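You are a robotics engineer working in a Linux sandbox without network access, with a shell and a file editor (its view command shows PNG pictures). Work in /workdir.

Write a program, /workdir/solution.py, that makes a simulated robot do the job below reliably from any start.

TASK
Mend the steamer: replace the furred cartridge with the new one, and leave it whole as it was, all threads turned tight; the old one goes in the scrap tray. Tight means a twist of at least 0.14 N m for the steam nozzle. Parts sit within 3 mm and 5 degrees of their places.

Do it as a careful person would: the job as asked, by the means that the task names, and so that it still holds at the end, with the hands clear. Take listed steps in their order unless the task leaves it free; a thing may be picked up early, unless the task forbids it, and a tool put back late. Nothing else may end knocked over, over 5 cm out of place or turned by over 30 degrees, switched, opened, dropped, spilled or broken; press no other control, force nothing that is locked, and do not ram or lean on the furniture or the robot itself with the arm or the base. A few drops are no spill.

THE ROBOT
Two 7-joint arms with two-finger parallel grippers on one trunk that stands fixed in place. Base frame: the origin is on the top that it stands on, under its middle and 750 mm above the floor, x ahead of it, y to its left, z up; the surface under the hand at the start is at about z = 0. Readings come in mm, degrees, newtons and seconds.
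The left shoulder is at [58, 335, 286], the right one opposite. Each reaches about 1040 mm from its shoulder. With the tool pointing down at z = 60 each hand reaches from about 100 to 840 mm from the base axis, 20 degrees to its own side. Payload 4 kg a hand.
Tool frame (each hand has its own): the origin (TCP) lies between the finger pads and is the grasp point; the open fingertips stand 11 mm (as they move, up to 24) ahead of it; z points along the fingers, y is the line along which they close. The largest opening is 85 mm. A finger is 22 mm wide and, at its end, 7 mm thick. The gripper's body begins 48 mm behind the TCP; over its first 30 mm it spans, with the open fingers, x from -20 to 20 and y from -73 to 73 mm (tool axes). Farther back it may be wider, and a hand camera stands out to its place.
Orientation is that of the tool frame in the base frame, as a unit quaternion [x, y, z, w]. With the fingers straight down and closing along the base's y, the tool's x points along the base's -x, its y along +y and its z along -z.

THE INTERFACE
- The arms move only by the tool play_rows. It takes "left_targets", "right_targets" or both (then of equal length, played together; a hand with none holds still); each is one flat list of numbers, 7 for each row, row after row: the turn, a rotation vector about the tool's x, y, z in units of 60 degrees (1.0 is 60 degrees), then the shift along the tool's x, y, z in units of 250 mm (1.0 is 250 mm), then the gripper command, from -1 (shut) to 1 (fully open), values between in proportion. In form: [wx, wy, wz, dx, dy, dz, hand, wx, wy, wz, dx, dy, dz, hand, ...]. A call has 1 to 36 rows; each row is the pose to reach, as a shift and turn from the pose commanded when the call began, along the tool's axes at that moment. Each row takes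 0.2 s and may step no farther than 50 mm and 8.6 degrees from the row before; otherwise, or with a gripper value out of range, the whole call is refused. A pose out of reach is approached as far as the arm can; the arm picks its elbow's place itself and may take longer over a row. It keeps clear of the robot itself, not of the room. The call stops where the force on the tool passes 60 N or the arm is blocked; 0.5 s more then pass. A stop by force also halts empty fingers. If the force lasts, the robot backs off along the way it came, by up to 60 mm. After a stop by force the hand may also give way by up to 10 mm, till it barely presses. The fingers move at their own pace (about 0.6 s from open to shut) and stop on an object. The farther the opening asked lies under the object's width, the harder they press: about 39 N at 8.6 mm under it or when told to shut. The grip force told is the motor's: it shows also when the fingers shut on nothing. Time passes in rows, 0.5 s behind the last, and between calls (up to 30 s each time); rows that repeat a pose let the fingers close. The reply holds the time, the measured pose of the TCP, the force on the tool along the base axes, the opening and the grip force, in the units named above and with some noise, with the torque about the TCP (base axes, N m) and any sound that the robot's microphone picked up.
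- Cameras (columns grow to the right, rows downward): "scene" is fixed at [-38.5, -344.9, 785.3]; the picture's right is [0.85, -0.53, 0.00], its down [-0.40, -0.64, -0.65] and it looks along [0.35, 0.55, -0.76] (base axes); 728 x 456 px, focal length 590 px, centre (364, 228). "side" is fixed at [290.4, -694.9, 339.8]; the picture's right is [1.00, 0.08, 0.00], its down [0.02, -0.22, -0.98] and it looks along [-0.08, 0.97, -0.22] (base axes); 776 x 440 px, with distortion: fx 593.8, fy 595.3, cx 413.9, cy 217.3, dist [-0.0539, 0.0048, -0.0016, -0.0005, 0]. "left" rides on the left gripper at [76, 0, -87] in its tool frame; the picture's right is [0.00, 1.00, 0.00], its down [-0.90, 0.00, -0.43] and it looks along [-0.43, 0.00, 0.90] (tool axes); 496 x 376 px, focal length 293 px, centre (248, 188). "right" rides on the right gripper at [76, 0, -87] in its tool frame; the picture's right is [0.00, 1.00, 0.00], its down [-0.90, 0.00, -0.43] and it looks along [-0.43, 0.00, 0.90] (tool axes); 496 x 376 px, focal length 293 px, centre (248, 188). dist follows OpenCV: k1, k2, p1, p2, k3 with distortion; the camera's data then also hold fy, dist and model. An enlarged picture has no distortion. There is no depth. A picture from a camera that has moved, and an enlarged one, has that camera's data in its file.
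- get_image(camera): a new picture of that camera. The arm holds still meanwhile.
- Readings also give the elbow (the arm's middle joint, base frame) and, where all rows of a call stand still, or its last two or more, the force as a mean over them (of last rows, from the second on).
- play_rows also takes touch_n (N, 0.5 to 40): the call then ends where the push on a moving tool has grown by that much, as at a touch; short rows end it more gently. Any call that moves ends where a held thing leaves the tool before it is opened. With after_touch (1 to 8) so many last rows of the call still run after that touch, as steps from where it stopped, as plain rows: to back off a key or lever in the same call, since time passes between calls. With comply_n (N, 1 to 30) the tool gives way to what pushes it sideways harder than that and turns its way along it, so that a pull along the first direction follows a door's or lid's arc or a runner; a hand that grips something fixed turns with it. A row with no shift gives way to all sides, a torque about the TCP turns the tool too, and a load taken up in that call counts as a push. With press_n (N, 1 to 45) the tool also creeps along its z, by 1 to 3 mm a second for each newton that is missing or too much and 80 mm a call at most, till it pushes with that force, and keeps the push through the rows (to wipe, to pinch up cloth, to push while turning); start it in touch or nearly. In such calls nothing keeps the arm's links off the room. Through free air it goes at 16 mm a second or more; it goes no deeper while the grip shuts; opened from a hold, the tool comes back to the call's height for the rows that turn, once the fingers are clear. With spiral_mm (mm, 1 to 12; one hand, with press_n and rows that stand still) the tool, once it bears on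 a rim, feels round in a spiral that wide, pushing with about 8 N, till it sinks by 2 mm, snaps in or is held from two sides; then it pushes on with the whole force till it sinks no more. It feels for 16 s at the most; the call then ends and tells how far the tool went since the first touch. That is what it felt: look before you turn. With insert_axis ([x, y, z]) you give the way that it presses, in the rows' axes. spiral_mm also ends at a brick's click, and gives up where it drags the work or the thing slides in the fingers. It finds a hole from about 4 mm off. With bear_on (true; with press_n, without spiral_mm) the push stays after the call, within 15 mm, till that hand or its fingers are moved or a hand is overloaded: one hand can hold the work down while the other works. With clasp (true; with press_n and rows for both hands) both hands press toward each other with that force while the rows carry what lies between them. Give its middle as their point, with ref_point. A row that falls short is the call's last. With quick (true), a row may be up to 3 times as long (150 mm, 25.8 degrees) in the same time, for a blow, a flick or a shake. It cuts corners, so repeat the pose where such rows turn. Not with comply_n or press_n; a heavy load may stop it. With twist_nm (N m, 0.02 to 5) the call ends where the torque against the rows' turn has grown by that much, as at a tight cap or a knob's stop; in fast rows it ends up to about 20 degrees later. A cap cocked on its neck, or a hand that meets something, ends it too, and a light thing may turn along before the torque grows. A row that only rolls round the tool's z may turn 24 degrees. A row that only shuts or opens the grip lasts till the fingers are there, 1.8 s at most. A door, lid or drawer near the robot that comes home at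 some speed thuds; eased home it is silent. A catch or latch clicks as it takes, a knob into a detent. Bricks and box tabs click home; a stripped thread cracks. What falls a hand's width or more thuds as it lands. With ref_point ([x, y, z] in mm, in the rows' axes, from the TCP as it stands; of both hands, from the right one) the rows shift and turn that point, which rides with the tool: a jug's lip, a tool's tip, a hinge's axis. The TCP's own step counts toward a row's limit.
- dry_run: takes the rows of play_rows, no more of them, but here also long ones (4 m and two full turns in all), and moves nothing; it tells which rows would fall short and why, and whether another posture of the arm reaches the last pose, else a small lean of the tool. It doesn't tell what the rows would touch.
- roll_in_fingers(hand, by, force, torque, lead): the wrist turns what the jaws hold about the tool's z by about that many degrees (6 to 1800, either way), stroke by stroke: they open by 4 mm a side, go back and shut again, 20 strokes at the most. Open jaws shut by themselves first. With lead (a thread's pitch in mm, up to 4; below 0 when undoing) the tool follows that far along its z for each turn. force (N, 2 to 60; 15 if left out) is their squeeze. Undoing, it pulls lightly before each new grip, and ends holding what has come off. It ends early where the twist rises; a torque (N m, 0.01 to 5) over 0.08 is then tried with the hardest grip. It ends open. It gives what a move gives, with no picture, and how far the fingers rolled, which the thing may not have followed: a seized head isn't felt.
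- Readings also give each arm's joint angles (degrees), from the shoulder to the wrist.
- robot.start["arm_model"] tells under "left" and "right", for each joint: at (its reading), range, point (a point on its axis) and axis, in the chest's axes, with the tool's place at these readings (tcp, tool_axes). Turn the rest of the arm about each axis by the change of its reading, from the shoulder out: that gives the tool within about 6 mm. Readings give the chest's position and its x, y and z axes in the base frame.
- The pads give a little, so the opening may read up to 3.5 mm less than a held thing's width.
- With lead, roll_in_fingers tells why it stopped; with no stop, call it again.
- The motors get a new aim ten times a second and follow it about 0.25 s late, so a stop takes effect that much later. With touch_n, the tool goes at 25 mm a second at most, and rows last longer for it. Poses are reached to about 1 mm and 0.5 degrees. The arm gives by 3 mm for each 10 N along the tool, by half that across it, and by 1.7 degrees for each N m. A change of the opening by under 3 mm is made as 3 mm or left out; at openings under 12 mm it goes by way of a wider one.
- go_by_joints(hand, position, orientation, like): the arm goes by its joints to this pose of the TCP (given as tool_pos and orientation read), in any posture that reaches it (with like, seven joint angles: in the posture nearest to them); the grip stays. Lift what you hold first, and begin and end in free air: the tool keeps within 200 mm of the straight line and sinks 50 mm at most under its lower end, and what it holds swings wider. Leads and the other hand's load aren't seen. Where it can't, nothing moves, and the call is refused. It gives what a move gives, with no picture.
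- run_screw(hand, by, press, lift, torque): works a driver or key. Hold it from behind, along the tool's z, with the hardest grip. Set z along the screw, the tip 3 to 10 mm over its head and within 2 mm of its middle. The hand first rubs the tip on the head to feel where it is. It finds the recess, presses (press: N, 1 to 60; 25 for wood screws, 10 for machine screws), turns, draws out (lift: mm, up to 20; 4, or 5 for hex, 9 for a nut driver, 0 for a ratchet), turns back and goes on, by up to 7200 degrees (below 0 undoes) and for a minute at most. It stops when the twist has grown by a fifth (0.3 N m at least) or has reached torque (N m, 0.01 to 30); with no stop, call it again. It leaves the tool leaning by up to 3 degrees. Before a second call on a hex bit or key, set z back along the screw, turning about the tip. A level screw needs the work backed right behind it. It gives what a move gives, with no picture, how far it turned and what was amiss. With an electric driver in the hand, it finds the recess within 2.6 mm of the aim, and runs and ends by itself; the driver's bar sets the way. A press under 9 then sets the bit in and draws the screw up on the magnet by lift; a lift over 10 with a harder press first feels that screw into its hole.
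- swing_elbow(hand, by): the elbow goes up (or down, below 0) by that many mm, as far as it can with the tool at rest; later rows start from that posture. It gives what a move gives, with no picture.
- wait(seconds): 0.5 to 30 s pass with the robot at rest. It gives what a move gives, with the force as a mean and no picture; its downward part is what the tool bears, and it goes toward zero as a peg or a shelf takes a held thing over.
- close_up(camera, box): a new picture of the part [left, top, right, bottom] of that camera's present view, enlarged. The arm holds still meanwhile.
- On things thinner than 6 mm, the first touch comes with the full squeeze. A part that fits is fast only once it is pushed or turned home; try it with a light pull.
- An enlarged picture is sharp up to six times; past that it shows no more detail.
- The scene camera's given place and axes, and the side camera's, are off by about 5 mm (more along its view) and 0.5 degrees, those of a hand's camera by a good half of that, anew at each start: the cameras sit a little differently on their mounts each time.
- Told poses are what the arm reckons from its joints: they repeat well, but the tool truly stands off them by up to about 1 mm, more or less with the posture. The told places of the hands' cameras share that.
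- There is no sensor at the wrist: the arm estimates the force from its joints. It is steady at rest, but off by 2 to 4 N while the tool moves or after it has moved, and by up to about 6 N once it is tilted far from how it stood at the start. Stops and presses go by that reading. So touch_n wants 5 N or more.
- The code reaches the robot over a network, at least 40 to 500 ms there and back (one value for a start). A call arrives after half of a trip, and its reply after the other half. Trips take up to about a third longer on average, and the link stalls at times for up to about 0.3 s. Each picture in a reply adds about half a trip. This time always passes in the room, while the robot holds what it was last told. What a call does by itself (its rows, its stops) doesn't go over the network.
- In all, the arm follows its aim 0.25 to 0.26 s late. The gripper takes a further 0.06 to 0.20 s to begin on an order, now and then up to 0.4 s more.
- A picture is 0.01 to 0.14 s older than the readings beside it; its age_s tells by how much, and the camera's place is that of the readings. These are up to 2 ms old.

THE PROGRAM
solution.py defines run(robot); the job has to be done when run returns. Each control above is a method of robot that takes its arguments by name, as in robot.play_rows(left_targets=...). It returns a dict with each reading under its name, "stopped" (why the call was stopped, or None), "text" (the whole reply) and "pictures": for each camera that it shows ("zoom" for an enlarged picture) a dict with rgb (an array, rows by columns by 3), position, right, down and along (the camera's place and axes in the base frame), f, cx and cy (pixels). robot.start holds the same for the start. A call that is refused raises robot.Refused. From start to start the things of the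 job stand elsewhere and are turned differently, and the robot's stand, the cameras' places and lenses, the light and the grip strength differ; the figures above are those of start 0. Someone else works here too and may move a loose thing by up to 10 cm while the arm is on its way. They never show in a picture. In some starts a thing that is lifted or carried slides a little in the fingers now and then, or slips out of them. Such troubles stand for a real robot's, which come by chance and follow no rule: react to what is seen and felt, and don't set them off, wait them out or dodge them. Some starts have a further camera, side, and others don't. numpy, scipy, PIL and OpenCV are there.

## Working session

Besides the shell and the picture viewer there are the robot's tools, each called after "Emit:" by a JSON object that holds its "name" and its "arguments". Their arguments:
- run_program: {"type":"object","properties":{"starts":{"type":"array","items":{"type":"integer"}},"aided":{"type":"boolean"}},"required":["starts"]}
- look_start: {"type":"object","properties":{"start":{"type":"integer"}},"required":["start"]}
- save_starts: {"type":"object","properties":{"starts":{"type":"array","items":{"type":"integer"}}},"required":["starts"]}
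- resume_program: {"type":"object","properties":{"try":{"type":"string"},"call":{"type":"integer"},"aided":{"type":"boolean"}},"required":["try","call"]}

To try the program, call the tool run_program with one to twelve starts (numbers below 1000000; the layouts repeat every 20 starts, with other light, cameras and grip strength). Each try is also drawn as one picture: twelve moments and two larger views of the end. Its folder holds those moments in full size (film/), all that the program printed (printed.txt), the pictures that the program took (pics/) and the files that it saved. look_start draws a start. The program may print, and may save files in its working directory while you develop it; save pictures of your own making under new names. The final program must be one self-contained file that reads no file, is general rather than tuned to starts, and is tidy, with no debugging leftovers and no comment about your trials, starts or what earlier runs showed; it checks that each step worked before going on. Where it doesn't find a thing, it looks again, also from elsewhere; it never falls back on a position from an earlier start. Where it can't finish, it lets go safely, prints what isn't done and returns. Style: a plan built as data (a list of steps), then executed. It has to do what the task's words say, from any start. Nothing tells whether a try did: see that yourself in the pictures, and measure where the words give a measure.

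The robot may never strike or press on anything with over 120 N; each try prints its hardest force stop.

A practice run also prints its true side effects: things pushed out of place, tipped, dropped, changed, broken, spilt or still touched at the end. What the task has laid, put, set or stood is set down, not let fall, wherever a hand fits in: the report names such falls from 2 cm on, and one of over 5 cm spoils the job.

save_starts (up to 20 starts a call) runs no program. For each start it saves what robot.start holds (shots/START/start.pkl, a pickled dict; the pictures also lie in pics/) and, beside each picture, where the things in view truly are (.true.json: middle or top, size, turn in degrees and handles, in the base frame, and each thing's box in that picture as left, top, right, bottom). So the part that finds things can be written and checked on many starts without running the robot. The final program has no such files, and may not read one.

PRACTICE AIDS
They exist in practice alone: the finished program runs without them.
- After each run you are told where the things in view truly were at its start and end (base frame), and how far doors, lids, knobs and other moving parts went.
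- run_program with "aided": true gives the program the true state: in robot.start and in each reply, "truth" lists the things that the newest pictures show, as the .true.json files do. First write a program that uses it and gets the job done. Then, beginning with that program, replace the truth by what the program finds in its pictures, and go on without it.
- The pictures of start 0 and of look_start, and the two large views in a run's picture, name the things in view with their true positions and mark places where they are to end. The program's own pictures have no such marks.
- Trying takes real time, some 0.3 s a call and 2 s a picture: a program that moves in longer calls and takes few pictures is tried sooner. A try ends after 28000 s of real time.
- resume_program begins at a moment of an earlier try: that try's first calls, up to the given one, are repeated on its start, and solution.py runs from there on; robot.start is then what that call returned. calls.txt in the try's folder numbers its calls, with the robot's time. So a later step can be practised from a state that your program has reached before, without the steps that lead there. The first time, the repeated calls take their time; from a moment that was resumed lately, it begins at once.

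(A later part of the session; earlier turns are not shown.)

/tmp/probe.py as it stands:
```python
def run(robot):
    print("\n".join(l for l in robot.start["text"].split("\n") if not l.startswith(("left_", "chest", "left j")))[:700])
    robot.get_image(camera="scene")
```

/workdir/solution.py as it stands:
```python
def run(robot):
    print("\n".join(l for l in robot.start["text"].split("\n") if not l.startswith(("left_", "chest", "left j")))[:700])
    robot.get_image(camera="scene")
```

Emit:
{"name": "resume_program", "arguments": {"try": "052_start10606", "call": 108}}

```text
start 10606: the program ran to its end; ended at 182 s after 1 calls; force stops 0; side effects: steam nozzle is still touched; picture: runs/054_start10606/film.png
truly, at the start (base frame, mm): cap steamer middle [226.0, 10.0, 36.0], turned -102.0 degrees; new cartridge middle [252.0, 169.0, 17.0], turned -124.0 degrees; steam dome middle [226.0, 10.0, 105.0], turned -102.0 degrees; scrap tray top [358.0, 285.0, 4.0], turned -73.0 degrees; cap steamer leaflet middle [570.0, -23.0, 133.0], turned -94.0 degrees; scrap tray middle [358.0, 285.0, 15.0], turned -73.0 degrees; box lid middle [263.0, 508.0, 100.0], turned -88.0 degrees; baseball cap middle [294.0, 505.0, 74.0], its own corners [[165.0, 584.0, 38.0], [165.0, 441.0, 27.0], [373.0, 430.0, 60.0], [370.0, 566.0, 82.0]], 71% lying open; storage box middle [263.0, 508.0, 50.0], turned -88.0 degrees; spray bottle trigger middle [587.0, -451.0, 225.0], turned to -0.0 degrees (shut 0.0, open 20.0); baseball cap middle [272.0, 514.0, 49.0], its own corners [[123.0, 580.0, 15.0], [133.0, 430.0, 13.0], [343.0, 438.0, 15.0], [400.0, 607.0, 62.0]], 68% lying open
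truly, at the end (base frame, mm): cap steamer middle [226.0, 10.0, 36.0], turned -102.0 degrees; new cartridge middle [252.0, 169.0, 17.0], turned -124.0 degrees; steam nozzle middle [226.0, 10.0, 93.0], turned -126.0 degrees; steam dome middle [321.0, -209.0, 53.0], turned -102.0 degrees; scrap tray top [358.0, 285.0, 4.0], turned -73.0 degrees; cartridge board middle [180.0, 228.0, 12.0], turned -124.0 degrees; box lid middle [263.0, 508.0, 100.0], turned -88.0 degrees; scrap tray middle [358.0, 285.0, 15.0], turned -73.0 degrees; cap steamer leaflet middle [570.0, -23.0, 133.0], turned -94.0 degrees; baseball cap middle [294.0, 505.0, 74.0], its own corners [[165.0, 584.0, 38.0], [165.0, 441.0, 27.0], [373.0, 430.0, 60.0], [370.0, 566.0, 82.0]], 71% lying open; storage box middle [263.0, 508.0, 50.0], turned -88.0 degrees; baseball cap middle [272.0, 514.0, 49.0], its own corners [[123.0, 580.0, 15.0], [133.0, 430.0, 13.0], [343.0, 438.0, 15.0], [400.0, 607.0, 62.0]], 68% lying open
truly, parts that move: spray bottle trigger turns from 0 (shut) to 20 (open) degrees: -0 at the start, -0 to -0 on the way, -0 at the end
time_s: 181.6
right_tool_pos: [226.9, 9.4, 112.1]
right_orientation: [0.238, 0.971, -0.002, 0.0]
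right_contact_force: [0.4, -0.5, -3.7]
right_wrist_torque: [0.18, 0.26, -0.07]
right_grip_width: 54.4
right_grasp_force: 24.3
right_joint angles: [48.1, 27.5, -21.2, 114.8, 15.0, 40.5, 73.9]
right_elbow: [193.0, -190.9, 659.9]
right joints allow a turn about the tool's z of: [310.0, -150.0]
```

Emit:
{"name": "resume_program", "arguments": {"try": "052_start10606", "call": 111}}

```text
start 10606: the program ran to its end; ended at 184 s after 1 calls; force stops 0; side effects: steam nozzle is still touched; picture: runs/055_start10606/film.png
truly, at the start (base frame, mm): cap steamer middle [226.0, 10.0, 36.0], turned -102.0 degrees; new cartridge middle [252.0, 169.0, 17.0], turned -124.0 degrees; steam dome middle [226.0, 10.0, 105.0], turned -102.0 degrees; scrap tray top [358.0, 285.0, 4.0], turned -73.0 degrees; cap steamer leaflet middle [570.0, -23.0, 133.0], turned -94.0 degrees; scrap tray middle [358.0, 285.0, 15.0], turned -73.0 degrees; box lid middle [263.0, 508.0, 100.0], turned -88.0 degrees; baseball cap middle [294.0, 505.0, 74.0], its own corners [[165.0, 584.0, 38.0], [165.0, 441.0, 27.0], [373.0, 430.0, 60.0], [370.0, 566.0, 82.0]], 71% lying open; storage box middle [263.0, 508.0, 50.0], turned -88.0 degrees; spray bottle trigger middle [587.0, -451.0, 225.0], turned to -0.0 degrees (shut 0.0, open 20.0); baseball cap middle [272.0, 514.0, 49.0], its own corners [[123.0, 580.0, 15.0], [133.0, 430.0, 13.0], [343.0, 438.0, 15.0], [400.0, 607.0, 62.0]], 68% lying open
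truly, at the end (base frame, mm): cap steamer middle [223.0, 3.0, 36.0], turned -102.0 degrees; new cartridge middle [252.0, 169.0, 17.0], turned -124.0 degrees; steam nozzle middle [226.0, 10.0, 149.0], turned -126.0 degrees; steam dome middle [321.0, -209.0, 53.0], turned -102.0 degrees; furred cartridge middle [223.0, 4.0, 63.0], turned -103.0 degrees; scrap tray top [358.0, 285.0, 4.0], turned -73.0 degrees; cartridge board middle [180.0, 228.0, 12.0], turned -124.0 degrees; box lid middle [263.0, 508.0, 100.0], turned -88.0 degrees; baseball cap middle [294.0, 505.0, 74.0], its own corners [[165.0, 584.0, 38.0], [165.0, 441.0, 27.0], [373.0, 430.0, 60.0], [370.0, 566.0, 82.0]], 71% lying open; scrap tray middle [358.0, 285.0, 15.0], turned -73.0 degrees; cap steamer leaflet middle [570.0, -23.0, 133.0], turned -94.0 degrees; storage box middle [263.0, 508.0, 50.0], turned -88.0 degrees; baseball cap middle [272.0, 514.0, 49.0], its own corners [[123.0, 580.0, 15.0], [133.0, 430.0, 13.0], [343.0, 438.0, 15.0], [400.0, 607.0, 62.0]], 68% lying open; baseball cap middle [269.0, 514.0, 46.0], its own corners [[133.0, 586.0, 6.0], [139.0, 432.0, 6.0], [347.0, 453.0, 14.0], [348.0, 589.0, 16.0]], 70% lying open
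truly, parts that move: spray bottle trigger turns from 0 (shut) to 20 (open) degrees: -0 at the start, -0 to -0 on the way, -0 at the end
time_s: 183.9
right_tool_pos: [226.7, 9.4, 168.4]
right_orientation: [0.238, 0.971, -0.002, 0.0]
right_contact_force: [-0.6, 0.0, -1.0]
right_wrist_torque: [0.05, 0.13, -0.32]
right_grip_width: 54.4
right_grasp_force: 24.3
right_joint angles: [46.6, 21.4, -22.4, 110.5, 10.6, 50.3, 78.0]
right_elbow: [168.0, -223.9, 678.9]
right joints allow a turn about the tool's z of: [310.0, -160.0]
```

Emit:
{"name": "resume_program", "arguments": {"try": "052_start10606", "call": 112}}

```text
start 10606: the program ran to its end; ended at 186 s after 1 calls; force stops 0; side effects: steam nozzle is still touched; picture: runs/056_start10606/film.png
truly, at the start (base frame, mm): cap steamer middle [226.0, 10.0, 36.0], turned -102.0 degrees; new cartridge middle [252.0, 169.0, 17.0], turned -124.0 degrees; steam dome middle [226.0, 10.0, 105.0], turned -102.0 degrees; scrap tray top [358.0, 285.0, 4.0], turned -73.0 degrees; cap steamer leaflet middle [570.0, -23.0, 133.0], turned -94.0 degrees; scrap tray middle [358.0, 285.0, 15.0], turned -73.0 degrees; box lid middle [263.0, 508.0, 100.0], turned -88.0 degrees; baseball cap middle [294.0, 505.0, 74.0], its own corners [[165.0, 584.0, 38.0], [165.0, 441.0, 27.0], [373.0, 430.0, 60.0], [370.0, 566.0, 82.0]], 71% lying open; storage box middle [263.0, 508.0, 50.0], turned -88.0 degrees; spray bottle trigger middle [587.0, -451.0, 225.0], turned to -0.0 degrees (shut 0.0, open 20.0); baseball cap middle [272.0, 514.0, 49.0], its own corners [[123.0, 580.0, 15.0], [133.0, 430.0, 13.0], [343.0, 438.0, 15.0], [400.0, 607.0, 62.0]], 68% lying open
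truly, at the end (base frame, mm): cap steamer middle [223.0, 3.0, 36.0], turned -102.0 degrees; new cartridge middle [252.0, 169.0, 17.0], turned -124.0 degrees; steam nozzle middle [382.0, -70.0, 143.0], turned -143.0 degrees; steam dome middle [321.0, -209.0, 53.0], turned -102.0 degrees; furred cartridge middle [223.0, 4.0, 63.0], turned -103.0 degrees; scrap tray top [358.0, 285.0, 4.0], turned -73.0 degrees; cap steamer leaflet middle [570.0, -23.0, 133.0], turned -94.0 degrees; box lid middle [263.0, 508.0, 100.0], turned -88.0 degrees; baseball cap middle [294.0, 505.0, 74.0], its own corners [[165.0, 584.0, 38.0], [165.0, 441.0, 27.0], [373.0, 430.0, 60.0], [370.0, 566.0, 82.0]], 71% lying open; storage box middle [263.0, 508.0, 50.0], turned -88.0 degrees; baseball cap middle [272.0, 514.0, 49.0], its own corners [[123.0, 580.0, 15.0], [133.0, 430.0, 13.0], [343.0, 438.0, 15.0], [400.0, 607.0, 62.0]], 68% lying open; baseball cap middle [269.0, 514.0, 46.0], its own corners [[133.0, 586.0, 6.0], [139.0, 432.0, 6.0], [347.0, 453.0, 14.0], [348.0, 589.0, 16.0]], 70% lying open; scrap tray middle [358.0, 285.0, 15.0], turned -73.0 degrees; cartridge board middle [180.0, 228.0, 12.0], turned -124.0 degrees; spray bottle trigger middle [587.0, -451.0, 225.0], turned to -0.0 degrees (shut 0.0, open 20.0); sponge middle [390.0, -485.0, 16.0]
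truly, parts that move: spray bottle trigger turns from 0 (shut) to 20 (open) degrees: -0 at the start, -0 to -0 on the way, -0 at the end
time_s: 185.9
right_tool_pos: [382.0, -70.9, 167.0]
right_orientation: [0.361, 0.933, 0.004, -0.004]
right_contact_force: [-0.6, -0.7, -1.9]
right_wrist_torque: [-0.1, 0.01, -0.08]
right_grip_width: 54.4
right_grasp_force: 23.9
right_joint angles: [25.9, 24.6, -16.9, 104.7, 8.0, 51.8, 91.4]
right_elbow: [219.0, -258.9, 668.9]
right joints allow a turn about the tool's z of: [340.0, -140.0]
```

```bash
cd /workdir && grep -n "NECK_Z\|NOZZLE_LOOSE_Z\|^NOZZLE\|^OLD\|^NEW\|^DOME\|^BASE\|THREAD_LEAD =" dev/p1_geometry.py dev/p2_*.py dev/p3_find.py | head -40
cat > /tmp/probe2.py <<'E'
import numpy as np
def run(robot):
    def tell(r):
        p = robot.get_image(camera="scene")
        t = [(x.get("name"), np.round(x.get("middle", [0]), 1).tolist()) for x in p["truth"] if x.get("name") in ("cap steamer", "steam nozzle", "furred cartridge")]
        print(r["time_s"], r["right_tool_pos"], r["right_contact_force"], r["right_wrist_torque"], t)
    tell(robot.start if "right_tool_pos" in robot.start else robot.wait(seconds=0.5))
    for k in range(12):
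        r = robot.play_rows(right_targets=[0, 0, 0, 0, 0, -2/250, -1, 0, 0, 0, 0, 0, -4/250, -1])
        tell(r)
E
cp /tmp/probe2.py solution.py
```

```text
dev/p2_vision.py:103:NOZZLE = Shape("dark", 0.08, [(25.8, 0), (27.2, 1.6), (27.2, 39.8), (25.7, 43.2), (5, 45.6)])
dev/p2_vision.py:104:NOZZLE_TIP = Shape("brass", 0.04, [(5, 45.6), (4, 51)])
dev/p2_vision.py:107:NEW_CARTRIDGE = Shape("blue", 0.05, CARTRIDGE_RINGS)
dev/p2_vision.py:108:OLD_CARTRIDGE = Shape("brown", 0.04, CARTRIDGE_RINGS)
dev/p3_find.py:20:PLATE_Z, NECK_Z = 60.0, 72.0
dev/p3_find.py:21:NOZZLE_LOOSE_Z, THREAD_LEAD = 67.5, 3.0 / 360
dev/p3_find.py:22:DOME_WALL, BOWL_UP_TILT = 7.0, 138.0
dev/p3_find.py:25:NECK = Shape("yellow", 0.04, [(22.7, 63), (22.7, 70), (21.6, NECK_Z)])
dev/p3_find.py:29:DOME_MOUTH = Shape("dark", 0.04, [(82, 0), (82, 0.2)], shown_at=(90, 180))
dev/p3_find.py:30:DOME_HOLES = Holes([(38.6, 78.2, 12), (54.3, 69.2, 18), (67.4, 57, 22), (77.2, 40.5, 26)])
dev/p3_find.py:31:NOZZLE_BODY = Shape("dark", 0.08, [(26.5, 0), (27.6, 1.6), (27.6, 39.2), (25.8, 44.7), (5, 45.6)])
dev/p3_find.py:32:NOZZLE_TIP = Shape("yellow", 0.04, [(4.5, 46.5), (4.2, 52)], shown_at=(0, 88))
dev/p3_find.py:33:NOZZLE_MOUTH = Shape("dark", 0.06, [(23.5, 0), (23.5, 0.2)], shown_at=(125, 180))
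dev/p3_find.py:37:BASE = Part("base", [NECK], [(95, 0), (95, 52), (80, PLATE_Z), (23, PLATE_Z), (23, NECK_Z)])
dev/p3_find.py:38:DOME = Part("dome", [KNOB, DOME_HOLES, KNOB_FOOT, DOME_MOUTH],
dev/p3_find.py:41:NOZZLE = Part("nozzle", [NOZZLE_BODY, NOZZLE_TIP, NOZZLE_MOUTH], [(27.5, 0), (27.5, 43), (4, 51)],
dev/p3_find.py:43:OLD = Part("old cartridge", [Solid("yellow", 0.04, CARTRIDGE_RINGS)], CARTRIDGE_PROFILE,
dev/p3_find.py:45:NEW = Part("new cartridge", [Shape("blue", 0.05, CARTRIDGE_RINGS, striped=(5, 32))],
```

Emit:
{"name": "resume_program", "arguments": {"try": "052_start10606", "call": 109, "aided": true}}

```text
start 10606: the program ran to its end; ended at 195 s after 25 calls; force stops 0; side effects: steam nozzle is still touched; picture: runs/057_start10606/film.png
truly, at the start (base frame, mm): cap steamer middle [226.0, 10.0, 36.0], turned -102.0 degrees; new cartridge middle [252.0, 169.0, 17.0], turned -124.0 degrees; steam dome middle [226.0, 10.0, 105.0], turned -102.0 degrees; scrap tray top [358.0, 285.0, 4.0], turned -73.0 degrees; cap steamer leaflet middle [570.0, -23.0, 133.0], turned -94.0 degrees; scrap tray middle [358.0, 285.0, 15.0], turned -73.0 degrees; box lid middle [263.0, 508.0, 100.0], turned -88.0 degrees; baseball cap middle [294.0, 505.0, 74.0], its own corners [[165.0, 584.0, 38.0], [165.0, 441.0, 27.0], [373.0, 430.0, 60.0], [370.0, 566.0, 82.0]], 71% lying open; storage box middle [263.0, 508.0, 50.0], turned -88.0 degrees; spray bottle trigger middle [587.0, -451.0, 225.0], turned to -0.0 degrees (shut 0.0, open 20.0); baseball cap middle [272.0, 514.0, 49.0], its own corners [[123.0, 580.0, 15.0], [133.0, 430.0, 13.0], [343.0, 438.0, 15.0], [400.0, 607.0, 62.0]], 68% lying open
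truly, at the end (base frame, mm): cap steamer middle [226.0, 10.0, 36.0], turned -102.0 degrees; new cartridge middle [252.0, 169.0, 17.0], turned -124.0 degrees; steam nozzle middle [226.0, 9.0, 142.0], turned -126.0 degrees; steam dome middle [321.0, -209.0, 53.0], turned -102.0 degrees; furred cartridge middle [226.0, 10.0, 62.0], turned -102.0 degrees; scrap tray top [358.0, 285.0, 4.0], turned -73.0 degrees; cartridge board middle [180.0, 228.0, 12.0], turned -124.0 degrees; box lid middle [263.0, 508.0, 100.0], turned -88.0 degrees; scrap tray middle [358.0, 285.0, 15.0], turned -73.0 degrees; baseball cap middle [294.0, 505.0, 74.0], its own corners [[165.0, 584.0, 38.0], [165.0, 441.0, 27.0], [373.0, 430.0, 60.0], [370.0, 566.0, 82.0]], 71% lying open; cap steamer leaflet middle [570.0, -23.0, 133.0], turned -94.0 degrees; storage box middle [263.0, 508.0, 50.0], turned -88.0 degrees; baseball cap middle [272.0, 514.0, 49.0], its own corners [[123.0, 580.0, 15.0], [133.0, 430.0, 13.0], [343.0, 438.0, 15.0], [400.0, 607.0, 62.0]], 68% lying open; baseball cap middle [269.0, 514.0, 46.0], its own corners [[133.0, 586.0, 6.0], [139.0, 432.0, 6.0], [347.0, 453.0, 14.0], [348.0, 589.0, 16.0]], 70% lying open
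truly, parts that move: spray bottle trigger turns from 0 (shut) to 20 (open) degrees: -0 at the start, -0 to -0 on the way, -0 at the end
181.7 [226.9, 9.3, 111.9] [0.5, -0.6, -3.9] [0.19, 0.29, -0.08] [('cap steamer', [0]), ('steam nozzle', [0])]
182.8 [226.9, 9.5, 117.2] [0.2, -0.8, -1.4] [0.18, 0.43, -0.16] [('cap steamer', [0]), ('steam nozzle', [0])]
184.2 [226.8, 9.3, 121.1] [0.2, -0.2, -0.9] [0.11, 0.2, -0.29] [('cap steamer', [0]), ('steam nozzle', [0])]
185.3 [226.8, 9.3, 124.2] [-1.0, -0.9, -0.5] [0.28, -0.1, -0.25] [('cap steamer', [0]), ('steam nozzle', [0])]
186.3 [226.6, 9.2, 128.9] [0.3, -0.3, -1.7] [0.01, 0.17, -0.17] [('cap steamer', [0]), ('steam nozzle', [0])]
187.4 [226.5, 9.2, 132.8] [0.6, -0.8, -1.1] [0.11, 0.27, -0.26] [('cap steamer', [0]), ('steam nozzle', [0])]
188.5 [226.5, 9.1, 137.2] [0.7, -0.3, -1.4] [-0.14, 0.32, -0.2] [('cap steamer', [0]), ('steam nozzle', [0]), ('furred cartridge', [0])]
189.6 [226.4, 9.1, 140.3] [0.3, -1.2, -1.9] [0.15, 0.27, -0.1] [('cap steamer', [0]), ('steam nozzle', [0]), ('furred cartridge', [0])]
190.7 [226.8, 9.5, 144.9] [-0.1, 0.3, -1.2] [-0.15, -0.06, 0.06] [('cap steamer', [0]), ('steam nozzle', [0]), ('furred cartridge', [0])]
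191.8 [226.6, 9.3, 149.1] [0.5, -0.5, -1.9] [0.12, 0.21, -0.03] [('cap steamer', [0]), ('steam nozzle', [0]), ('furred cartridge', [0])]
192.9 [226.6, 9.1, 152.1] [0.3, 0.0, -2.2] [-0.04, 0.1, -0.02] [('cap steamer', [0]), ('steam nozzle', [0]), ('furred cartridge', [0])]
194.0 [226.6, 9.3, 157.1] [0.8, -0.2, -1.9] [0.13, 0.15, -0.17] [('cap steamer', [0]), ('steam nozzle', [0]), ('furred cartridge', [0])]
195.1 [227.0, 9.0, 160.6] [-0.7, -0.9, -1.2] [0.3, -0.18, -0.3] [('cap steamer', [0]), ('steam nozzle', [0]), ('furred cartridge', [0])]
```

```bash
cd /workdir && sed -n 37,50p dev/p3_find.py; grep -n "CARTRIDGE_RINGS =\|CARTRIDGE_PROFILE =" -A2 dev/p*.py
cat > /tmp/probe2.py <<'E'
import numpy as np
def run(robot):
    def tell(r):
        p = robot.get_image(camera="scene")
        t = [x for x in p["truth"] if x.get("name") in ("cap steamer", "steam nozzle", "furred cartridge")]
        print(r["time_s"], r["right_tool_pos"], r["right_contact_force"], r["right_wrist_torque"], [{k: v for k, v in x.items() if k != "box"} for x in t])
    tell(robot.start if "right_tool_pos" in robot.start else robot.wait(seconds=0.5))
    for k in range(4):
        r = robot.play_rows(right_targets=[0, 0, 0, 0, 0, -14/250, -1])
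        tell(r)
E
cp /tmp/probe2.py solution.py
```

```text
BASE = Part("base", [NECK], [(95, 0), (95, 52), (80, PLATE_Z), (23, PLATE_Z), (23, NECK_Z)])
DOME = Part("dome", [KNOB, DOME_HOLES, KNOB_FOOT, DOME_MOUTH],
            [(85.5, 0), (77, 41), (54, 70), (16, 86), (14, 106)],
            seat_z=52.0, grip_at=110.0, width=27.0, tilts=(22, 45))
NOZZLE = Part("nozzle", [NOZZLE_BODY, NOZZLE_TIP, NOZZLE_MOUTH], [(27.5, 0), (27.5, 43), (4, 51)],
              seat_z=PLATE_Z, grip_at=34.0, width=54.5, tilts=(90, 55, 20))
OLD = Part("old cartridge", [Solid("yellow", 0.04, CARTRIDGE_RINGS)], CARTRIDGE_PROFILE,
           seat_z=27.0, grip_at=70.0, width=34.0)
NEW = Part("new cartridge", [Shape("blue", 0.05, CARTRIDGE_RINGS, striped=(5, 32))],
           CARTRIDGE_PROFILE, seat_z=27.0, grip_at=70.0, width=34.0)
CARTRIDGES = (OLD, NEW)


# ---------------------------------------------------------------- finding things
dev/p2_vision.py:106:CARTRIDGE_RINGS = [(15.5, 0), (17, 1.5), (17, 68.5), (15.5, 70)]
dev/p2_vision.py-107-NEW_CARTRIDGE = Shape("blue", 0.05, CARTRIDGE_RINGS)
dev/p2_vision.py-108-OLD_CARTRIDGE = Shape("brown", 0.04, CARTRIDGE_RINGS)
--
dev/p3_find.py:34:CARTRIDGE_RINGS = [(16.1, 0), (17.1, 2.2), (17.1, 67.7), (15.5, 70)]
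dev/p3_find.py:35:CARTRIDGE_PROFILE = [(17, 0), (17, 70), (0, 70)]
dev/p3_find.py-36-
dev/p3_find.py-37-BASE = Part("base", [NECK], [(95, 0), (95, 52), (80, PLATE_Z), (23, PLATE_Z), (23, NECK_Z)])
```

Emit:
{"name": "resume_program", "arguments": {"try": "052_start10606", "call": 109, "aided": true}}

```text
start 10606: the program ran to its end; ended at 186 s after 9 calls; force stops 0; side effects: steam nozzle is still touched; picture: runs/058_start10606/film.png
truly, at the start (base frame, mm): cap steamer middle [226.0, 10.0, 36.0], turned -102.0 degrees; new cartridge middle [252.0, 169.0, 17.0], turned -124.0 degrees; steam dome middle [226.0, 10.0, 105.0], turned -102.0 degrees; scrap tray top [358.0, 285.0, 4.0], turned -73.0 degrees; cap steamer leaflet middle [570.0, -23.0, 133.0], turned -94.0 degrees; scrap tray middle [358.0, 285.0, 15.0], turned -73.0 degrees; box lid middle [263.0, 508.0, 100.0], turned -88.0 degrees; baseball cap middle [294.0, 505.0, 74.0], its own corners [[165.0, 584.0, 38.0], [165.0, 441.0, 27.0], [373.0, 430.0, 60.0], [370.0, 566.0, 82.0]], 71% lying open; storage box middle [263.0, 508.0, 50.0], turned -88.0 degrees; spray bottle trigger middle [587.0, -451.0, 225.0], turned to -0.0 degrees (shut 0.0, open 20.0); baseball cap middle [272.0, 514.0, 49.0], its own corners [[123.0, 580.0, 15.0], [133.0, 430.0, 13.0], [343.0, 438.0, 15.0], [400.0, 607.0, 62.0]], 68% lying open
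truly, at the end (base frame, mm): cap steamer middle [225.0, 7.0, 36.0], turned -102.0 degrees; new cartridge middle [252.0, 169.0, 17.0], turned -124.0 degrees; steam nozzle middle [226.0, 10.0, 150.0], turned -126.0 degrees; steam dome middle [321.0, -209.0, 53.0], turned -102.0 degrees; furred cartridge middle [225.0, 7.0, 62.0], turned -102.0 degrees; scrap tray top [358.0, 285.0, 4.0], turned -73.0 degrees; cartridge board middle [180.0, 228.0, 12.0], turned -124.0 degrees; box lid middle [263.0, 508.0, 100.0], turned -88.0 degrees; baseball cap middle [294.0, 505.0, 74.0], its own corners [[165.0, 584.0, 38.0], [165.0, 441.0, 27.0], [373.0, 430.0, 60.0], [370.0, 566.0, 82.0]], 71% lying open; scrap tray middle [358.0, 285.0, 15.0], turned -73.0 degrees; cap steamer leaflet middle [570.0, -23.0, 133.0], turned -94.0 degrees; storage box middle [263.0, 508.0, 50.0], turned -88.0 degrees; baseball cap middle [272.0, 514.0, 49.0], its own corners [[123.0, 580.0, 15.0], [133.0, 430.0, 13.0], [343.0, 438.0, 15.0], [400.0, 607.0, 62.0]], 68% lying open; baseball cap middle [269.0, 514.0, 46.0], its own corners [[133.0, 586.0, 6.0], [139.0, 432.0, 6.0], [347.0, 453.0, 14.0], [348.0, 589.0, 16.0]], 70% lying open
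truly, parts that move: spray bottle trigger turns from 0 (shut) to 20 (open) degrees: -0 at the start, -0 to -0 on the way, -0 at the end
181.7 [226.9, 9.3, 111.9] [0.5, -0.6, -3.9] [0.19, 0.29, -0.08] [{'name': 'cap steamer', 'centre': [226.0, 10.0, 36.0], 'size': [190.0, 190.0, 72.0], 'yaw': -102.0, 'tilt': 0, 'foot_top_z': [0.0, 72.0]}, {'name': 'steam nozzle', 'centre': [226.0, 10.0, 93.0], 'size': [55.0, 55.0, 51.0], 'yaw': -126.0, 'tilt': 0, 'foot_top_z': [68.0, 119.0]}]
182.8 [226.9, 9.5, 127.3] [0.1, -0.6, -0.9] [0.09, 0.5, -0.13] [{'name': 'cap steamer', 'centre': [225.0, 7.0, 36.0], 'size': [190.0, 190.0, 72.0], 'yaw': -102.0, 'tilt': 0, 'foot_top_z': [0.0, 72.0]}, {'name': 'steam nozzle', 'centre': [226.0, 10.0, 109.0], 'size': [55.0, 55.0, 51.0], 'yaw': -126.0, 'tilt': 0, 'foot_top_z': [83.0, 134.0]}]
183.9 [226.7, 9.2, 140.9] [-0.1, 0.0, -0.9] [0.14, 0.1, -0.24] [{'name': 'cap steamer', 'centre': [225.0, 7.0, 36.0], 'size': [190.0, 190.0, 72.0], 'yaw': -102.0, 'tilt': 0, 'foot_top_z': [0.0, 72.0]}, {'name': 'steam nozzle', 'centre': [226.0, 9.0, 122.0], 'size': [55.0, 55.0, 51.0], 'yaw': -126.0, 'tilt': 0, 'foot_top_z': [97.0, 148.0]}, {'name': 'furred cartridge', 'centre': [225.0, 7.0, 62.0], 'size': [34.0, 34.0, 70.0], 'yaw': -102.0, 'tilt': 0, 'foot_top_z': [27.0, 97.0]}]
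184.8 [227.0, 9.3, 154.8] [-0.7, -0.5, -1.9] [-0.07, 0.02, -0.26] [{'name': 'cap steamer', 'centre': [225.0, 7.0, 36.0], 'size': [190.0, 190.0, 72.0], 'yaw': -102.0, 'tilt': 0, 'foot_top_z': [0.0, 72.0]}, {'name': 'steam nozzle', 'centre': [226.0, 10.0, 136.0], 'size': [55.0, 55.0, 51.0], 'yaw': -126.0, 'tilt': 0, 'foot_top_z': [111.0, 162.0]}, {'name': 'furred cartridge', 'centre': [225.0, 7.0, 62.0], 'size': [34.0, 34.0, 70.0], 'yaw': -102.0, 'tilt': 0, 'foot_top_z': [27.0, 97.0]}]
185.7 [226.0, 9.5, 169.2] [-0.4, -0.6, -1.8] [0.13, -0.01, -0.15] [{'name': 'cap steamer', 'centre': [225.0, 7.0, 36.0], 'size': [190.0, 190.0, 72.0], 'yaw': -102.0, 'tilt': 0, 'foot_top_z': [0.0, 72.0]}, {'name': 'steam nozzle', 'centre': [226.0, 10.0, 150.0], 'size': [55.0, 55.0, 51.0], 'yaw': -126.0, 'tilt': 0, 'foot_top_z': [125.0, 176.0]}, {'name': 'furred cartridge', 'centre': [225.0, 7.0, 62.0], 'size': [34.0, 34.0, 70.0], 'yaw': -102.0, 'tilt': 0, 'foot_top_z': [27.0, 97.0]}]
```

```bash
cd /workdir && cat > /tmp/probe2.py <<'E'
import numpy as np
def run(robot):
    def tell(r):
        p = robot.get_image(camera="scene")
        t = [x for x in p["truth"] if x.get("name") in ("cap steamer", "steam nozzle")]
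        print(r["time_s"], r["right_tool_pos"], r["right_contact_force"], r["right_wrist_torque"], r["right_grip_width"], [(x["centre"], x["yaw"], x["tilt"], x["foot_top_z"]) for x in t])
    tell(robot.start if "right_tool_pos" in robot.start else robot.wait(seconds=0.5))
    for k in range(8):
        r = robot.play_rows(right_targets=[0, 0, 0, 0, 0, -1/250, -1, 0, 0, 0, 0, 0, -2/250, -1])
        tell(r)
E
cp /tmp/probe2.py solution.py
```

```text
(no output)
```

Emit:
{"name": "resume_program", "arguments": {"try": "052_start10606", "call": 107, "aided": true}}

```text
start 10606: the program ran to its end; ended at 188 s after 17 calls; force stops 0; side effects: steam nozzle is still touched; picture: runs/059_start10606/film.png
truly, at the start (base frame, mm): cap steamer middle [226.0, 10.0, 36.0], turned -102.0 degrees; new cartridge middle [252.0, 169.0, 17.0], turned -124.0 degrees; steam dome middle [226.0, 10.0, 105.0], turned -102.0 degrees; scrap tray top [358.0, 285.0, 4.0], turned -73.0 degrees; cap steamer leaflet middle [570.0, -23.0, 133.0], turned -94.0 degrees; scrap tray middle [358.0, 285.0, 15.0], turned -73.0 degrees; box lid middle [263.0, 508.0, 100.0], turned -88.0 degrees; baseball cap middle [294.0, 505.0, 74.0], its own corners [[165.0, 584.0, 38.0], [165.0, 441.0, 27.0], [373.0, 430.0, 60.0], [370.0, 566.0, 82.0]], 71% lying open; storage box middle [263.0, 508.0, 50.0], turned -88.0 degrees; spray bottle trigger middle [587.0, -451.0, 225.0], turned to -0.0 degrees (shut 0.0, open 20.0); baseball cap middle [272.0, 514.0, 49.0], its own corners [[123.0, 580.0, 15.0], [133.0, 430.0, 13.0], [343.0, 438.0, 15.0], [400.0, 607.0, 62.0]], 68% lying open
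truly, at the end (base frame, mm): cap steamer middle [226.0, 10.0, 36.0], turned -102.0 degrees; new cartridge middle [252.0, 169.0, 17.0], turned -124.0 degrees; steam nozzle middle [226.0, 9.0, 102.0], turned -127.0 degrees; steam dome middle [321.0, -209.0, 53.0], turned -102.0 degrees; scrap tray top [358.0, 285.0, 4.0], turned -73.0 degrees; cartridge board middle [180.0, 228.0, 12.0], turned -124.0 degrees; box lid middle [263.0, 508.0, 100.0], turned -88.0 degrees; scrap tray middle [358.0, 285.0, 15.0], turned -73.0 degrees; cap steamer leaflet middle [570.0, -23.0, 133.0], turned -94.0 degrees; baseball cap middle [294.0, 505.0, 74.0], its own corners [[165.0, 584.0, 38.0], [165.0, 441.0, 27.0], [373.0, 430.0, 60.0], [370.0, 566.0, 82.0]], 71% lying open; storage box middle [263.0, 508.0, 50.0], turned -88.0 degrees; baseball cap middle [272.0, 514.0, 49.0], its own corners [[123.0, 580.0, 15.0], [133.0, 430.0, 13.0], [343.0, 438.0, 15.0], [400.0, 607.0, 62.0]], 68% lying open
truly, parts that move: spray bottle trigger turns from 0 (shut) to 20 (open) degrees: -0 at the start, -0 to -0 on the way, -0 at the end
179.1 [226.9, 9.7, 102.3] [-0.7, -0.2, -1.5] [0.22, 0.03, -0.02] 54.4 [([226.0, 10.0, 36.0], -102.0, 0, [0.0, 72.0]), ([227.0, 10.0, 94.0], -125.0, 1, [69.0, 120.0])]
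180.1 [226.9, 9.4, 104.2] [-0.8, -0.8, -1.8] [0.29, -0.03, -0.15] 54.4 [([226.0, 10.0, 36.0], -102.0, 0, [0.0, 72.0]), ([227.0, 10.0, 96.0], -125.0, 1, [71.0, 122.0])]
181.2 [226.7, 9.3, 106.3] [0.1, -0.5, -1.4] [0.21, 0.13, -0.1] 54.4 [([226.0, 10.0, 36.0], -102.0, 0, [0.0, 72.0]), ([226.0, 9.0, 98.0], -125.0, 1, [73.0, 124.0])]
182.3 [226.8, 9.2, 107.8] [1.0, 0.1, -1.4] [0.14, 0.39, -0.21] 54.4 [([226.0, 10.0, 36.0], -102.0, 0, [0.0, 72.0]), ([226.0, 9.0, 100.0], -125.0, 1, [74.0, 126.0])]
183.4 [226.9, 9.4, 110.1] [0.2, -0.3, -0.9] [0.19, -0.08, -0.19] 54.4 [([226.0, 10.0, 36.0], -102.0, 0, [0.0, 72.0]), ([226.0, 10.0, 93.0], -127.0, 0, [68.0, 119.0])]
184.5 [226.8, 9.4, 112.3] [-0.2, -0.6, -1.6] [0.14, -0.07, -0.08] 54.4 [([226.0, 10.0, 36.0], -102.0, 0, [0.0, 72.0]), ([226.0, 9.0, 96.0], -127.0, 0, [70.0, 121.0])]
185.6 [227.1, 9.1, 114.2] [-0.6, -0.4, -1.7] [0.06, -0.03, -0.15] 54.4 [([226.0, 10.0, 36.0], -102.0, 0, [0.0, 72.0]), ([226.0, 9.0, 97.0], -127.0, 0, [72.0, 123.0])]
186.7 [226.9, 9.2, 116.0] [-0.3, -1.0, -2.2] [0.05, 0.18, -0.24] 54.4 [([226.0, 10.0, 36.0], -102.0, 0, [0.0, 72.0]), ([226.0, 9.0, 100.0], -127.0, 0, [74.0, 126.0])]
187.8 [227.1, 9.0, 118.5] [-0.9, -1.1, -1.5] [0.34, -0.18, -0.23] 54.4 [([226.0, 10.0, 36.0], -102.0, 0, [0.0, 72.0]), ([226.0, 9.0, 102.0], -127.0, 0, [76.0, 127.0])]
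```

```bash
cd /workdir && cp /tmp/probe.py solution.py; cat runs/052_start10505/printed.txt; sed -n 292,325p runs/052_start10505/calls.txt | cut -c1-200; ls runs/052_start10505
```

```text
press the dome on: the dome sits askew
press the dome on: the dome sits askew
press the dome on: the dome sits askew
The steamer is mended.
292 434.9 s play_rows
293 438.3 s play_rows
294 438.3 s close_up
295 440.0 s play_rows
296 442.2 s play_rows
297 444.9 s play_rows
298 446.5 s play_rows
299 446.6 s dry_run
300 447.8 s play_rows
301 447.9 s close_up
302 447.9 s close_up
303 450.0 s play_rows
304 452.8 s play_rows
305 452.8 s close_up
306 453.0 s close_up
307 453.8 s play_rows
308 454.7 s play_rows
309 457.7 s play_rows
310 459.6 s play_rows
311 462.2 s play_rows
312 464.8 s play_rows
313 466.3 s play_rows
314 467.9 s play_rows
315 467.9 s close_up
316 469.1 s play_rows
317 470.7 s play_rows
318 471.1 s dry_run
319 472.8 s play_rows
320 472.9 s close_up
321 473.7 s play_rows
322 477.0 s play_rows
323 477.1 s close_up
324 478.3 s play_rows
325 480.4 s play_rows
calls.txt
film
film.png
pics
printed.txt
solution.py
```

Emit:
{"name": "resume_program", "arguments": {"try": "052_start10505", "call": 311}}

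```text
start 10505: the program ran to its end; ended at 462 s after 1 calls; force stops 0; side effects: steam dome is still touched; picture: runs/060_start10505/film.png
truly, at the start (base frame, mm): cap steamer middle [275.0, -15.0, 36.0], turned -49.0 degrees; new cartridge middle [226.0, 261.0, 43.0], turned -95.0 degrees; steam dome middle [275.0, -15.0, 105.0], turned -49.0 degrees; scrap tray top [356.0, 299.0, 4.0], turned -73.0 degrees; cap steamer leaflet middle [542.0, 64.0, 133.0], turned -90.0 degrees; scrap tray middle [356.0, 299.0, 15.0], turned -73.0 degrees; spray bottle trigger middle [587.0, -401.0, 225.0], turned to -0.0 degrees (shut 0.0, open 20.0); cartridge board middle [189.0, 237.0, 12.0], turned -100.0 degrees; box lid middle [263.0, 558.0, 100.0], turned -88.0 degrees; spray bottle middle [600.0, -435.0, 135.0], turned -70.0 degrees; baseball cap middle [294.0, 555.0, 74.0], its own corners [[165.0, 634.0, 38.0], [165.0, 491.0, 27.0], [373.0, 480.0, 60.0], [370.0, 616.0, 82.0]], 71% lying open
truly, at the end (base frame, mm): cap steamer middle [275.0, -15.0, 36.0], turned -49.0 degrees; new cartridge middle [276.0, -15.0, 62.0], turned -114.0 degrees; steam dome middle [275.0, -15.0, 105.0], turned -49.0 degrees; furred cartridge middle [358.0, 299.0, 39.0], turned -37.0 degrees; scrap tray top [356.0, 299.0, 4.0], turned -73.0 degrees; cap steamer leaflet middle [542.0, 64.0, 133.0], turned -90.0 degrees; box lid middle [263.0, 558.0, 100.0], turned -88.0 degrees; cartridge board middle [189.0, 237.0, 12.0], turned -100.0 degrees; baseball cap middle [294.0, 555.0, 74.0], its own corners [[165.0, 634.0, 38.0], [165.0, 491.0, 27.0], [373.0, 480.0, 60.0], [370.0, 616.0, 82.0]], 71% lying open; storage box middle [263.0, 558.0,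 50.0], turned -88.0 degrees; scrap tray middle [356.0, 299.0, 15.0], turned -73.0 degrees; baseball cap middle [272.0, 564.0, 49.0], its own corners [[123.0, 630.0, 15.0], [133.0, 480.0, 13.0], [343.0, 488.0, 15.0], [400.0, 657.0, 62.0]], 68% lying open; cap brush middle [209.0, -378.0, 16.0], turned -62.0 degrees
truly, parts that move: spray bottle trigger turns from 0 (shut) to 20 (open) degrees: -0 at the start, -0 to -0 on the way, -0 at the end
time_s: 462.2
right_tool_pos: [275.8, -14.4, 162.0]
right_orientation: [0.991, 0.134, 0.008, 0.001]
right_contact_force: [-5.5, -2.1, 22.3]
right_mean force: [-5.33, -1.55, 20.51]
right_wrist_torque: [-0.28, 0.23, 0.03]
right_grip_width: 26.1
right_grasp_force: 32.1
right_joint angles: [10.4, 40.1, -71.3, 110.1, 44.4, 62.8, -84.8]
right_elbow: [324.0, -292.0, 611.2]
right joints allow a turn about the tool's z of: [190.0, -290.0]
```

Emit:
{"name": "resume_program", "arguments": {"try": "052_start10505", "call": 310}}

```text
start 10505: the program ran to its end; ended at 460 s after 1 calls; force stops 0; side effects: steam dome is still touched; picture: runs/061_start10505/film.png
truly, at the start (base frame, mm): cap steamer middle [275.0, -15.0, 36.0], turned -49.0 degrees; new cartridge middle [226.0, 261.0, 43.0], turned -95.0 degrees; steam dome middle [275.0, -15.0, 105.0], turned -49.0 degrees; scrap tray top [356.0, 299.0, 4.0], turned -73.0 degrees; cap steamer leaflet middle [542.0, 64.0, 133.0], turned -90.0 degrees; scrap tray middle [356.0, 299.0, 15.0], turned -73.0 degrees; spray bottle trigger middle [587.0, -401.0, 225.0], turned to -0.0 degrees (shut 0.0, open 20.0); cartridge board middle [189.0, 237.0, 12.0], turned -100.0 degrees; box lid middle [263.0, 558.0, 100.0], turned -88.0 degrees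; spray bottle middle [600.0, -435.0, 135.0], turned -70.0 degrees; baseball cap middle [294.0, 555.0, 74.0], its own corners [[165.0, 634.0, 38.0], [165.0, 491.0, 27.0], [373.0, 480.0, 60.0], [370.0, 616.0, 82.0]], 71% lying open
truly, at the end (base frame, mm): cap steamer middle [275.0, -15.0, 36.0], turned -49.0 degrees; new cartridge middle [276.0, -15.0, 62.0], turned -114.0 degrees; steam dome middle [275.0, -15.0, 105.0], turned -49.0 degrees; furred cartridge middle [358.0, 299.0, 39.0], turned -37.0 degrees; scrap tray top [356.0, 299.0, 4.0], turned -73.0 degrees; cap steamer leaflet middle [542.0, 64.0, 133.0], turned -90.0 degrees; box lid middle [263.0, 558.0, 100.0], turned -88.0 degrees; cartridge board middle [189.0, 237.0, 12.0], turned -100.0 degrees; baseball cap middle [294.0, 555.0, 74.0], its own corners [[165.0, 634.0, 38.0], [165.0, 491.0, 27.0], [373.0, 480.0, 60.0], [370.0, 616.0, 82.0]], 71% lying open; storage box middle [263.0, 558.0, 50.0], turned -88.0 degrees; scrap tray middle [356.0, 299.0, 15.0], turned -73.0 degrees; baseball cap middle [272.0, 564.0, 49.0], its own corners [[123.0, 630.0, 15.0], [133.0, 480.0, 13.0], [343.0, 488.0, 15.0], [400.0, 657.0, 62.0]], 68% lying open; cap brush middle [209.0, -378.0, 16.0], turned -62.0 degrees
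truly, parts that move: spray bottle trigger turns from 0 (shut) to 20 (open) degrees: -0 at the start, -0 to -0 on the way, -0 at the end
time_s: 459.6
right_tool_pos: [275.9, -14.7, 162.6]
right_orientation: [0.991, 0.134, 0.006, 0.002]
right_contact_force: [-3.1, 4.0, -3.4]
right_wrist_torque: [-0.36, 0.11, 0.13]
right_grip_width: 26.1
right_grasp_force: 31.7
right_joint angles: [10.4, 40.4, -71.5, 109.8, 44.3, 63.4, -84.8]
right_elbow: [324.7, -290.9, 610.0]
right joints allow a turn about the tool's z of: [190.0, -290.0]
heard: snap
stopped in row 7 (right hand): the force on the tool changed by as much as was asked; the commanded pose now lies on the row's line, as far along as the tool got
```

Emit:
{"name": "resume_program", "arguments": {"try": "052_start10505", "call": 309}}

```text
start 10505: the program ran to its end; ended at 458 s after 1 calls; force stops 0; side effects: steam dome is still touched; picture: runs/062_start10505/film.png
truly, at the start (base frame, mm): cap steamer middle [275.0, -15.0, 36.0], turned -49.0 degrees; new cartridge middle [226.0, 261.0, 43.0], turned -95.0 degrees; steam dome middle [275.0, -15.0, 105.0], turned -49.0 degrees; scrap tray top [356.0, 299.0, 4.0], turned -73.0 degrees; cap steamer leaflet middle [542.0, 64.0, 133.0], turned -90.0 degrees; scrap tray middle [356.0, 299.0, 15.0], turned -73.0 degrees; spray bottle trigger middle [587.0, -401.0, 225.0], turned to -0.0 degrees (shut 0.0, open 20.0); cartridge board middle [189.0, 237.0, 12.0], turned -100.0 degrees; box lid middle [263.0, 558.0, 100.0], turned -88.0 degrees; spray bottle middle [600.0, -435.0, 135.0], turned -70.0 degrees; baseball cap middle [294.0, 555.0, 74.0], its own corners [[165.0, 634.0, 38.0], [165.0, 491.0, 27.0], [373.0, 480.0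, 60.0], [370.0, 616.0, 82.0]], 71% lying open
truly, at the end (base frame, mm): cap steamer middle [275.0, -15.0, 36.0], turned -49.0 degrees; new cartridge middle [276.0, -15.0, 62.0], turned -114.0 degrees; steam dome middle [276.0, -15.0, 107.0], turned -49.0 degrees; furred cartridge middle [358.0, 299.0, 39.0], turned -37.0 degrees; scrap tray top [356.0, 299.0, 4.0], turned -73.0 degrees; cap steamer leaflet middle [542.0, 64.0, 133.0], turned -90.0 degrees; box lid middle [263.0, 558.0, 100.0], turned -88.0 degrees; cartridge board middle [189.0, 237.0, 12.0], turned -100.0 degrees; baseball cap middle [294.0, 555.0, 74.0], its own corners [[165.0, 634.0, 38.0], [165.0, 491.0, 27.0], [373.0, 480.0, 60.0], [370.0, 616.0, 82.0]], 71% lying open; storage box middle [263.0, 558.0, 50.0], turned -88.0 degrees; scrap tray middle [356.0, 299.0, 15.0], turned -73.0 degrees; baseball cap middle [272.0, 564.0, 49.0], its own corners [[123.0, 630.0, 15.0], [133.0, 480.0, 13.0], [343.0, 488.0, 15.0], [400.0, 657.0, 62.0]], 68% lying open; cap brush middle [209.0, -378.0, 16.0], turned -62.0 degrees
truly, parts that move: spray bottle trigger turns from 0 (shut) to 20 (open) degrees: -0 at the start, -0 to -0 on the way, -0 at the end
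time_s: 457.7
right_tool_pos: [277.0, -15.5, 164.4]
right_orientation: [0.991, 0.134, 0.006, 0.002]
right_contact_force: [-2.5, 2.4, 1.4]
right_wrist_torque: [-0.07, 0.01, 0.06]
right_grip_width: 26.1
right_grasp_force: 31.7
right_joint angles: [9.9, 40.4, -72.0, 109.6, 44.2, 63.8, -84.5]
right_elbow: [325.7, -293.9, 610.0]
right joints allow a turn about the tool's z of: [190.0, -290.0]
stopped in row 12 (right hand): the force on the tool changed by as much as was asked; the commanded pose now lies on the row's line, as far along as the tool got
```

```bash
cd /workdir && tail -n +325 runs/052_start10505/calls.txt | awk '{printf "%s:%s:%s ", $1,$2,$4} END {print ""}'; cat dev/devtail.py; cat dev/build.sh; cat dev/mont.py
```

```text
325:480.4:play_rows 326:483.2:play_rows 327:484.1:play_rows 328:484.3:dry_run 329:486.2:play_rows 330:486.4:close_up 331:486.4:close_up 332:488.4:play_rows 333:491.2:play_rows 334:491.2:close_up 335:491.3:close_up 336:492.1:play_rows 337:493.1:play_rows 338:496.0:play_rows 339:497.7:play_rows 340:500.3:play_rows 341:502.8:play_rows 342:504.2:play_rows 343:505.7:play_rows 344:505.8:close_up 345:507.0:play_rows 346:508.5:play_rows 347:509.1:dry_run 348:510.1:play_rows 349:510.1:close_up 350:510.9:play_rows 351:514.3:play_rows 352:514.3:close_up 353:516.0:play_rows 354:518.2:play_rows 355:521.1:play_rows 356:522.1:play_rows 357:522.2:dry_run 358:524.2:play_rows 359:524.2:close_up 360:524.3:close_up 361:526.4:play_rows 362:529.2:play_rows 363:529.2:close_up 364:529.4:close_up 365:530.2:play_rows 366:531.2:play_rows 367:533.9:play_rows 368:535.7:play_rows 369:538.2:play_rows 370:540.8:play_rows 371:542.4:play_rows 372:543.9:play_rows 373:544.0:close_up 374:545.2:play_rows 375:546.7:play_rows 376:547.2:dry_run 377:548.3:play_rows 378:548.3:close_up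 379:549.1:play_rows 380:552.5:play_rows 381:552.5:close_up 382:553.8:play_rows 383:555.9:play_rows 384:558.9:play_rows 385:559.9:play_rows 386:560.1:dry_run 387:562.2:play_rows 388:562.2:close_up 389:562.3:close_up 390:564.3:play_rows 391:567.1:play_rows 392:567.1:close_up 393:567.3:close_up 394:568.1:play_rows 395:568.2:close_up 396:568.3:close_up 397:569.1:play_rows 398:569.9:play_rows 399:572.8:play_rows 400:574.5:play_rows 401:577.1:play_rows 402:578.7:play_rows 403:580.4:play_rows 404:580.4:close_up 405:581.9:play_rows 406:588.2:play_rows 407:593.3:go_by_joints 408:593.5:dry_run 409:597.2:play_rows 410:597.3:close_up 411:597.4:get_image 412:599.0:play_rows 413:602.5:play_rows 414:606.2:go_by_joints 


# ======== development wrapper
import pickle as _pk, traceback as _tb, sys as _sys
np.set_printoptions(precision=2, suppress=True, linewidth=220)
_truth = {}
def LOG(*a):
    with open("log.txt", "a") as f: f.write(" ".join(map(str, a)) + "\n")
_rec = []
_call = Link.call
def _where():
    names = []
    f = _sys._getframe(2)
    while f and f.f_code.co_name not in ("attempt", "run"):
        names.append(f.f_code.co_name); f = f.f_back
    return ">".join(n for n in names[::-1] if n not in ("play", "_play", "<lambda>", "act", "move", "look") and not n.startswith("_"))
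def _logged(self, control, **kw):
    r = _call(self, control, **kw)
    _rec.append((control, kw, r, _where()))
    for t in r.get("truth") or []:
        if "centre" in t and "size" in t: _truth[t["name"]] = t
    if control == "dry_run": LOG(f"  dry {_where()} {r['text'][:150]}")
    elif control in ("get_image", "close_up"): LOG(f"#{self.robot._n} pic {_where()}")
    elif control != "play_rows": LOG(f"#{self.robot._n} {control} {r['text'][:600]}")
    return r
Link.call = _logged
_play0 = Arm.play
def _play(self, poses, **o):
    try: return _play0(self, poses, **o)
    finally:
        r = self.link.reading; p, R = self.measured(); yaw, lean = yaw_and_lean(R)
        extra = [x[:200] for x in r["text"].split("\n") if not x.startswith(("left_", "right_", "chest", "time_s", "left joints", "right joints"))]
        LOG(f"#{self.link.robot._n} {_rec[-1][3]} {self.name[0]} t={r['time_s']} p={p} e={p - poses[-1][0]} y={yaw:.0f} l={lean[:2]} F={self.read('contact_force')} Tz={self.read('wrist_torque')[2]} w={self.read('grip_width')} q7={self.read('joint angles')[6]:.0f} {o or ''} {extra or ''}")
Arm.play = _play
_TN = {DOME: "steam dome", NOZZLE: "steam nozzle", OLD: "furred cartridge", NEW: "new cartridge", BASE: "cap steamer"}
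def _tr(part):
    t = _truth.get(_TN[part])
    return f"TRUE c={t['centre']} tilt={t['tilt']} yaw={t['yaw']}" if t else ""
_fit0 = fit
_q = []
def fit(*a, **k):
    r = _fit0(*a, **k); _q.append(round(r[1], 2)); return r
_sight0 = Job.sight
def _sight(self, part, guess=None, **k):
    _q.clear(); ok = _sight0(self, part, guess, **k); p = self.poses.get(part)
    LOG("   SIGHT", part.name, ok, len(_q), _q[0], max(_q), *([p.at(part.length / 2), f"tilt={p.tilt:.1f}"] if ok else []), _tr(part)); return ok
Job.sight = _sight
_mh0 = Arm.measure_hold
def _mh(self, *a):
    _q.clear(); b = self.hold; r = _mh0(self, *a); p = self.held_pose()
    LOG("   HOLD", self.held.name, len(_q), max(_q), b.foot, b.axis, "->", self.hold.foot, self.hold.axis, p.at(self.held.length / 2), f"tilt={p.tilt:.1f}", _tr(self.held)); return r
Arm.measure_hold = _mh
_cm0 = camera_mount
def camera_mount(s, h):
    r = _cm0(s, h); LOG("   MOUNT", *r, _q[-4:], _tr(BASE)); return r
_sp0 = Job.press
def _sp(self, part, force):
    r = _sp0(self, part, force); LOG("   PROUD", r, _tr(part)); return r
Job.press = _sp
_ti0 = Job.tighten
def _ti(self, part):
    r = _ti0(self, part); LOG("   TWIST", round(r, 2), round(self.turn_left(part)), _tr(part)); return r
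Job.tighten = _ti
_ch0 = Job.choose
def _ch(self, choices, purpose):
    c = _ch0(self, choices, purpose); LOG("   CHOICE", purpose, c.arm.name, round(c.cost, 1), c.position, "opening", c.opening, "tilt", round(angle_between(c.axes[:, 2], -UP))); return c
Job.choose = _ch
_att0 = attempt
def attempt(name, action, *a):
    LOG("=====", name)
    def act(*a):
        try: action(*a)
        except Trouble as t: LOG("!!!!! TROUBLE", t); raise
        except Exception: LOG("!!!!! TROUBLE CRASH", _tb.format_exc()[-1500:]); raise
    return _att0(name, act, *a)
_run0 = run
def run(robot):
    try: _run0(robot)
    except Exception: print(_tb.format_exc()[-700:]); LOG(_tb.format_exc())
    finally: _pk.dump((robot.start, _rec), open("rec.pkl", "wb"))
#!/bin/bash
# build.sh [dev] [extra.py]
cd /workdir/dev
cat p1_geometry.py p2_view.py p3_find.py p4_arm.py p5_job.py > ../solution.py
[ "$1" = dev ] && cat devtail.py >> ../solution.py
[ -n "$2" ] && cat "$2" >> ../solution.py
python3 -m pyflakes ../solution.py 2>/dev/null | grep -v redefinition; python3 -c "import ast;ast.parse(open('../solution.py').read())"; wc -l ../solution.py
import sys,cv2,numpy as np,glob,os
# mont.py cols width files...
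cols=int(sys.argv[1]); W=int(sys.argv[2]); ims=[]
for f in sys.argv[3:]:
    im=cv2.imread(f); s=W/im.shape[1]; im=cv2.resize(im,None,fx=s,fy=s,interpolation=cv2.INTER_AREA if s<1 else cv2.INTER_CUBIC)
    cv2.putText(im,os.path.basename(f)[:-4],(4,14),0,0.5,(0,255,255),1); ims.append(im)
H=max(i.shape[0] for i in ims)
ims=[cv2.copyMakeBorder(i,0,H-i.shape[0],0,W-i.shape[1],0) for i in ims]
while len(ims)%cols: ims.append(ims[0]*0)
cv2.imwrite('/tmp/a.png',np.vstack([np.hstack(ims[k:k+cols]) for k in range(0,len(ims),cols)]))
```

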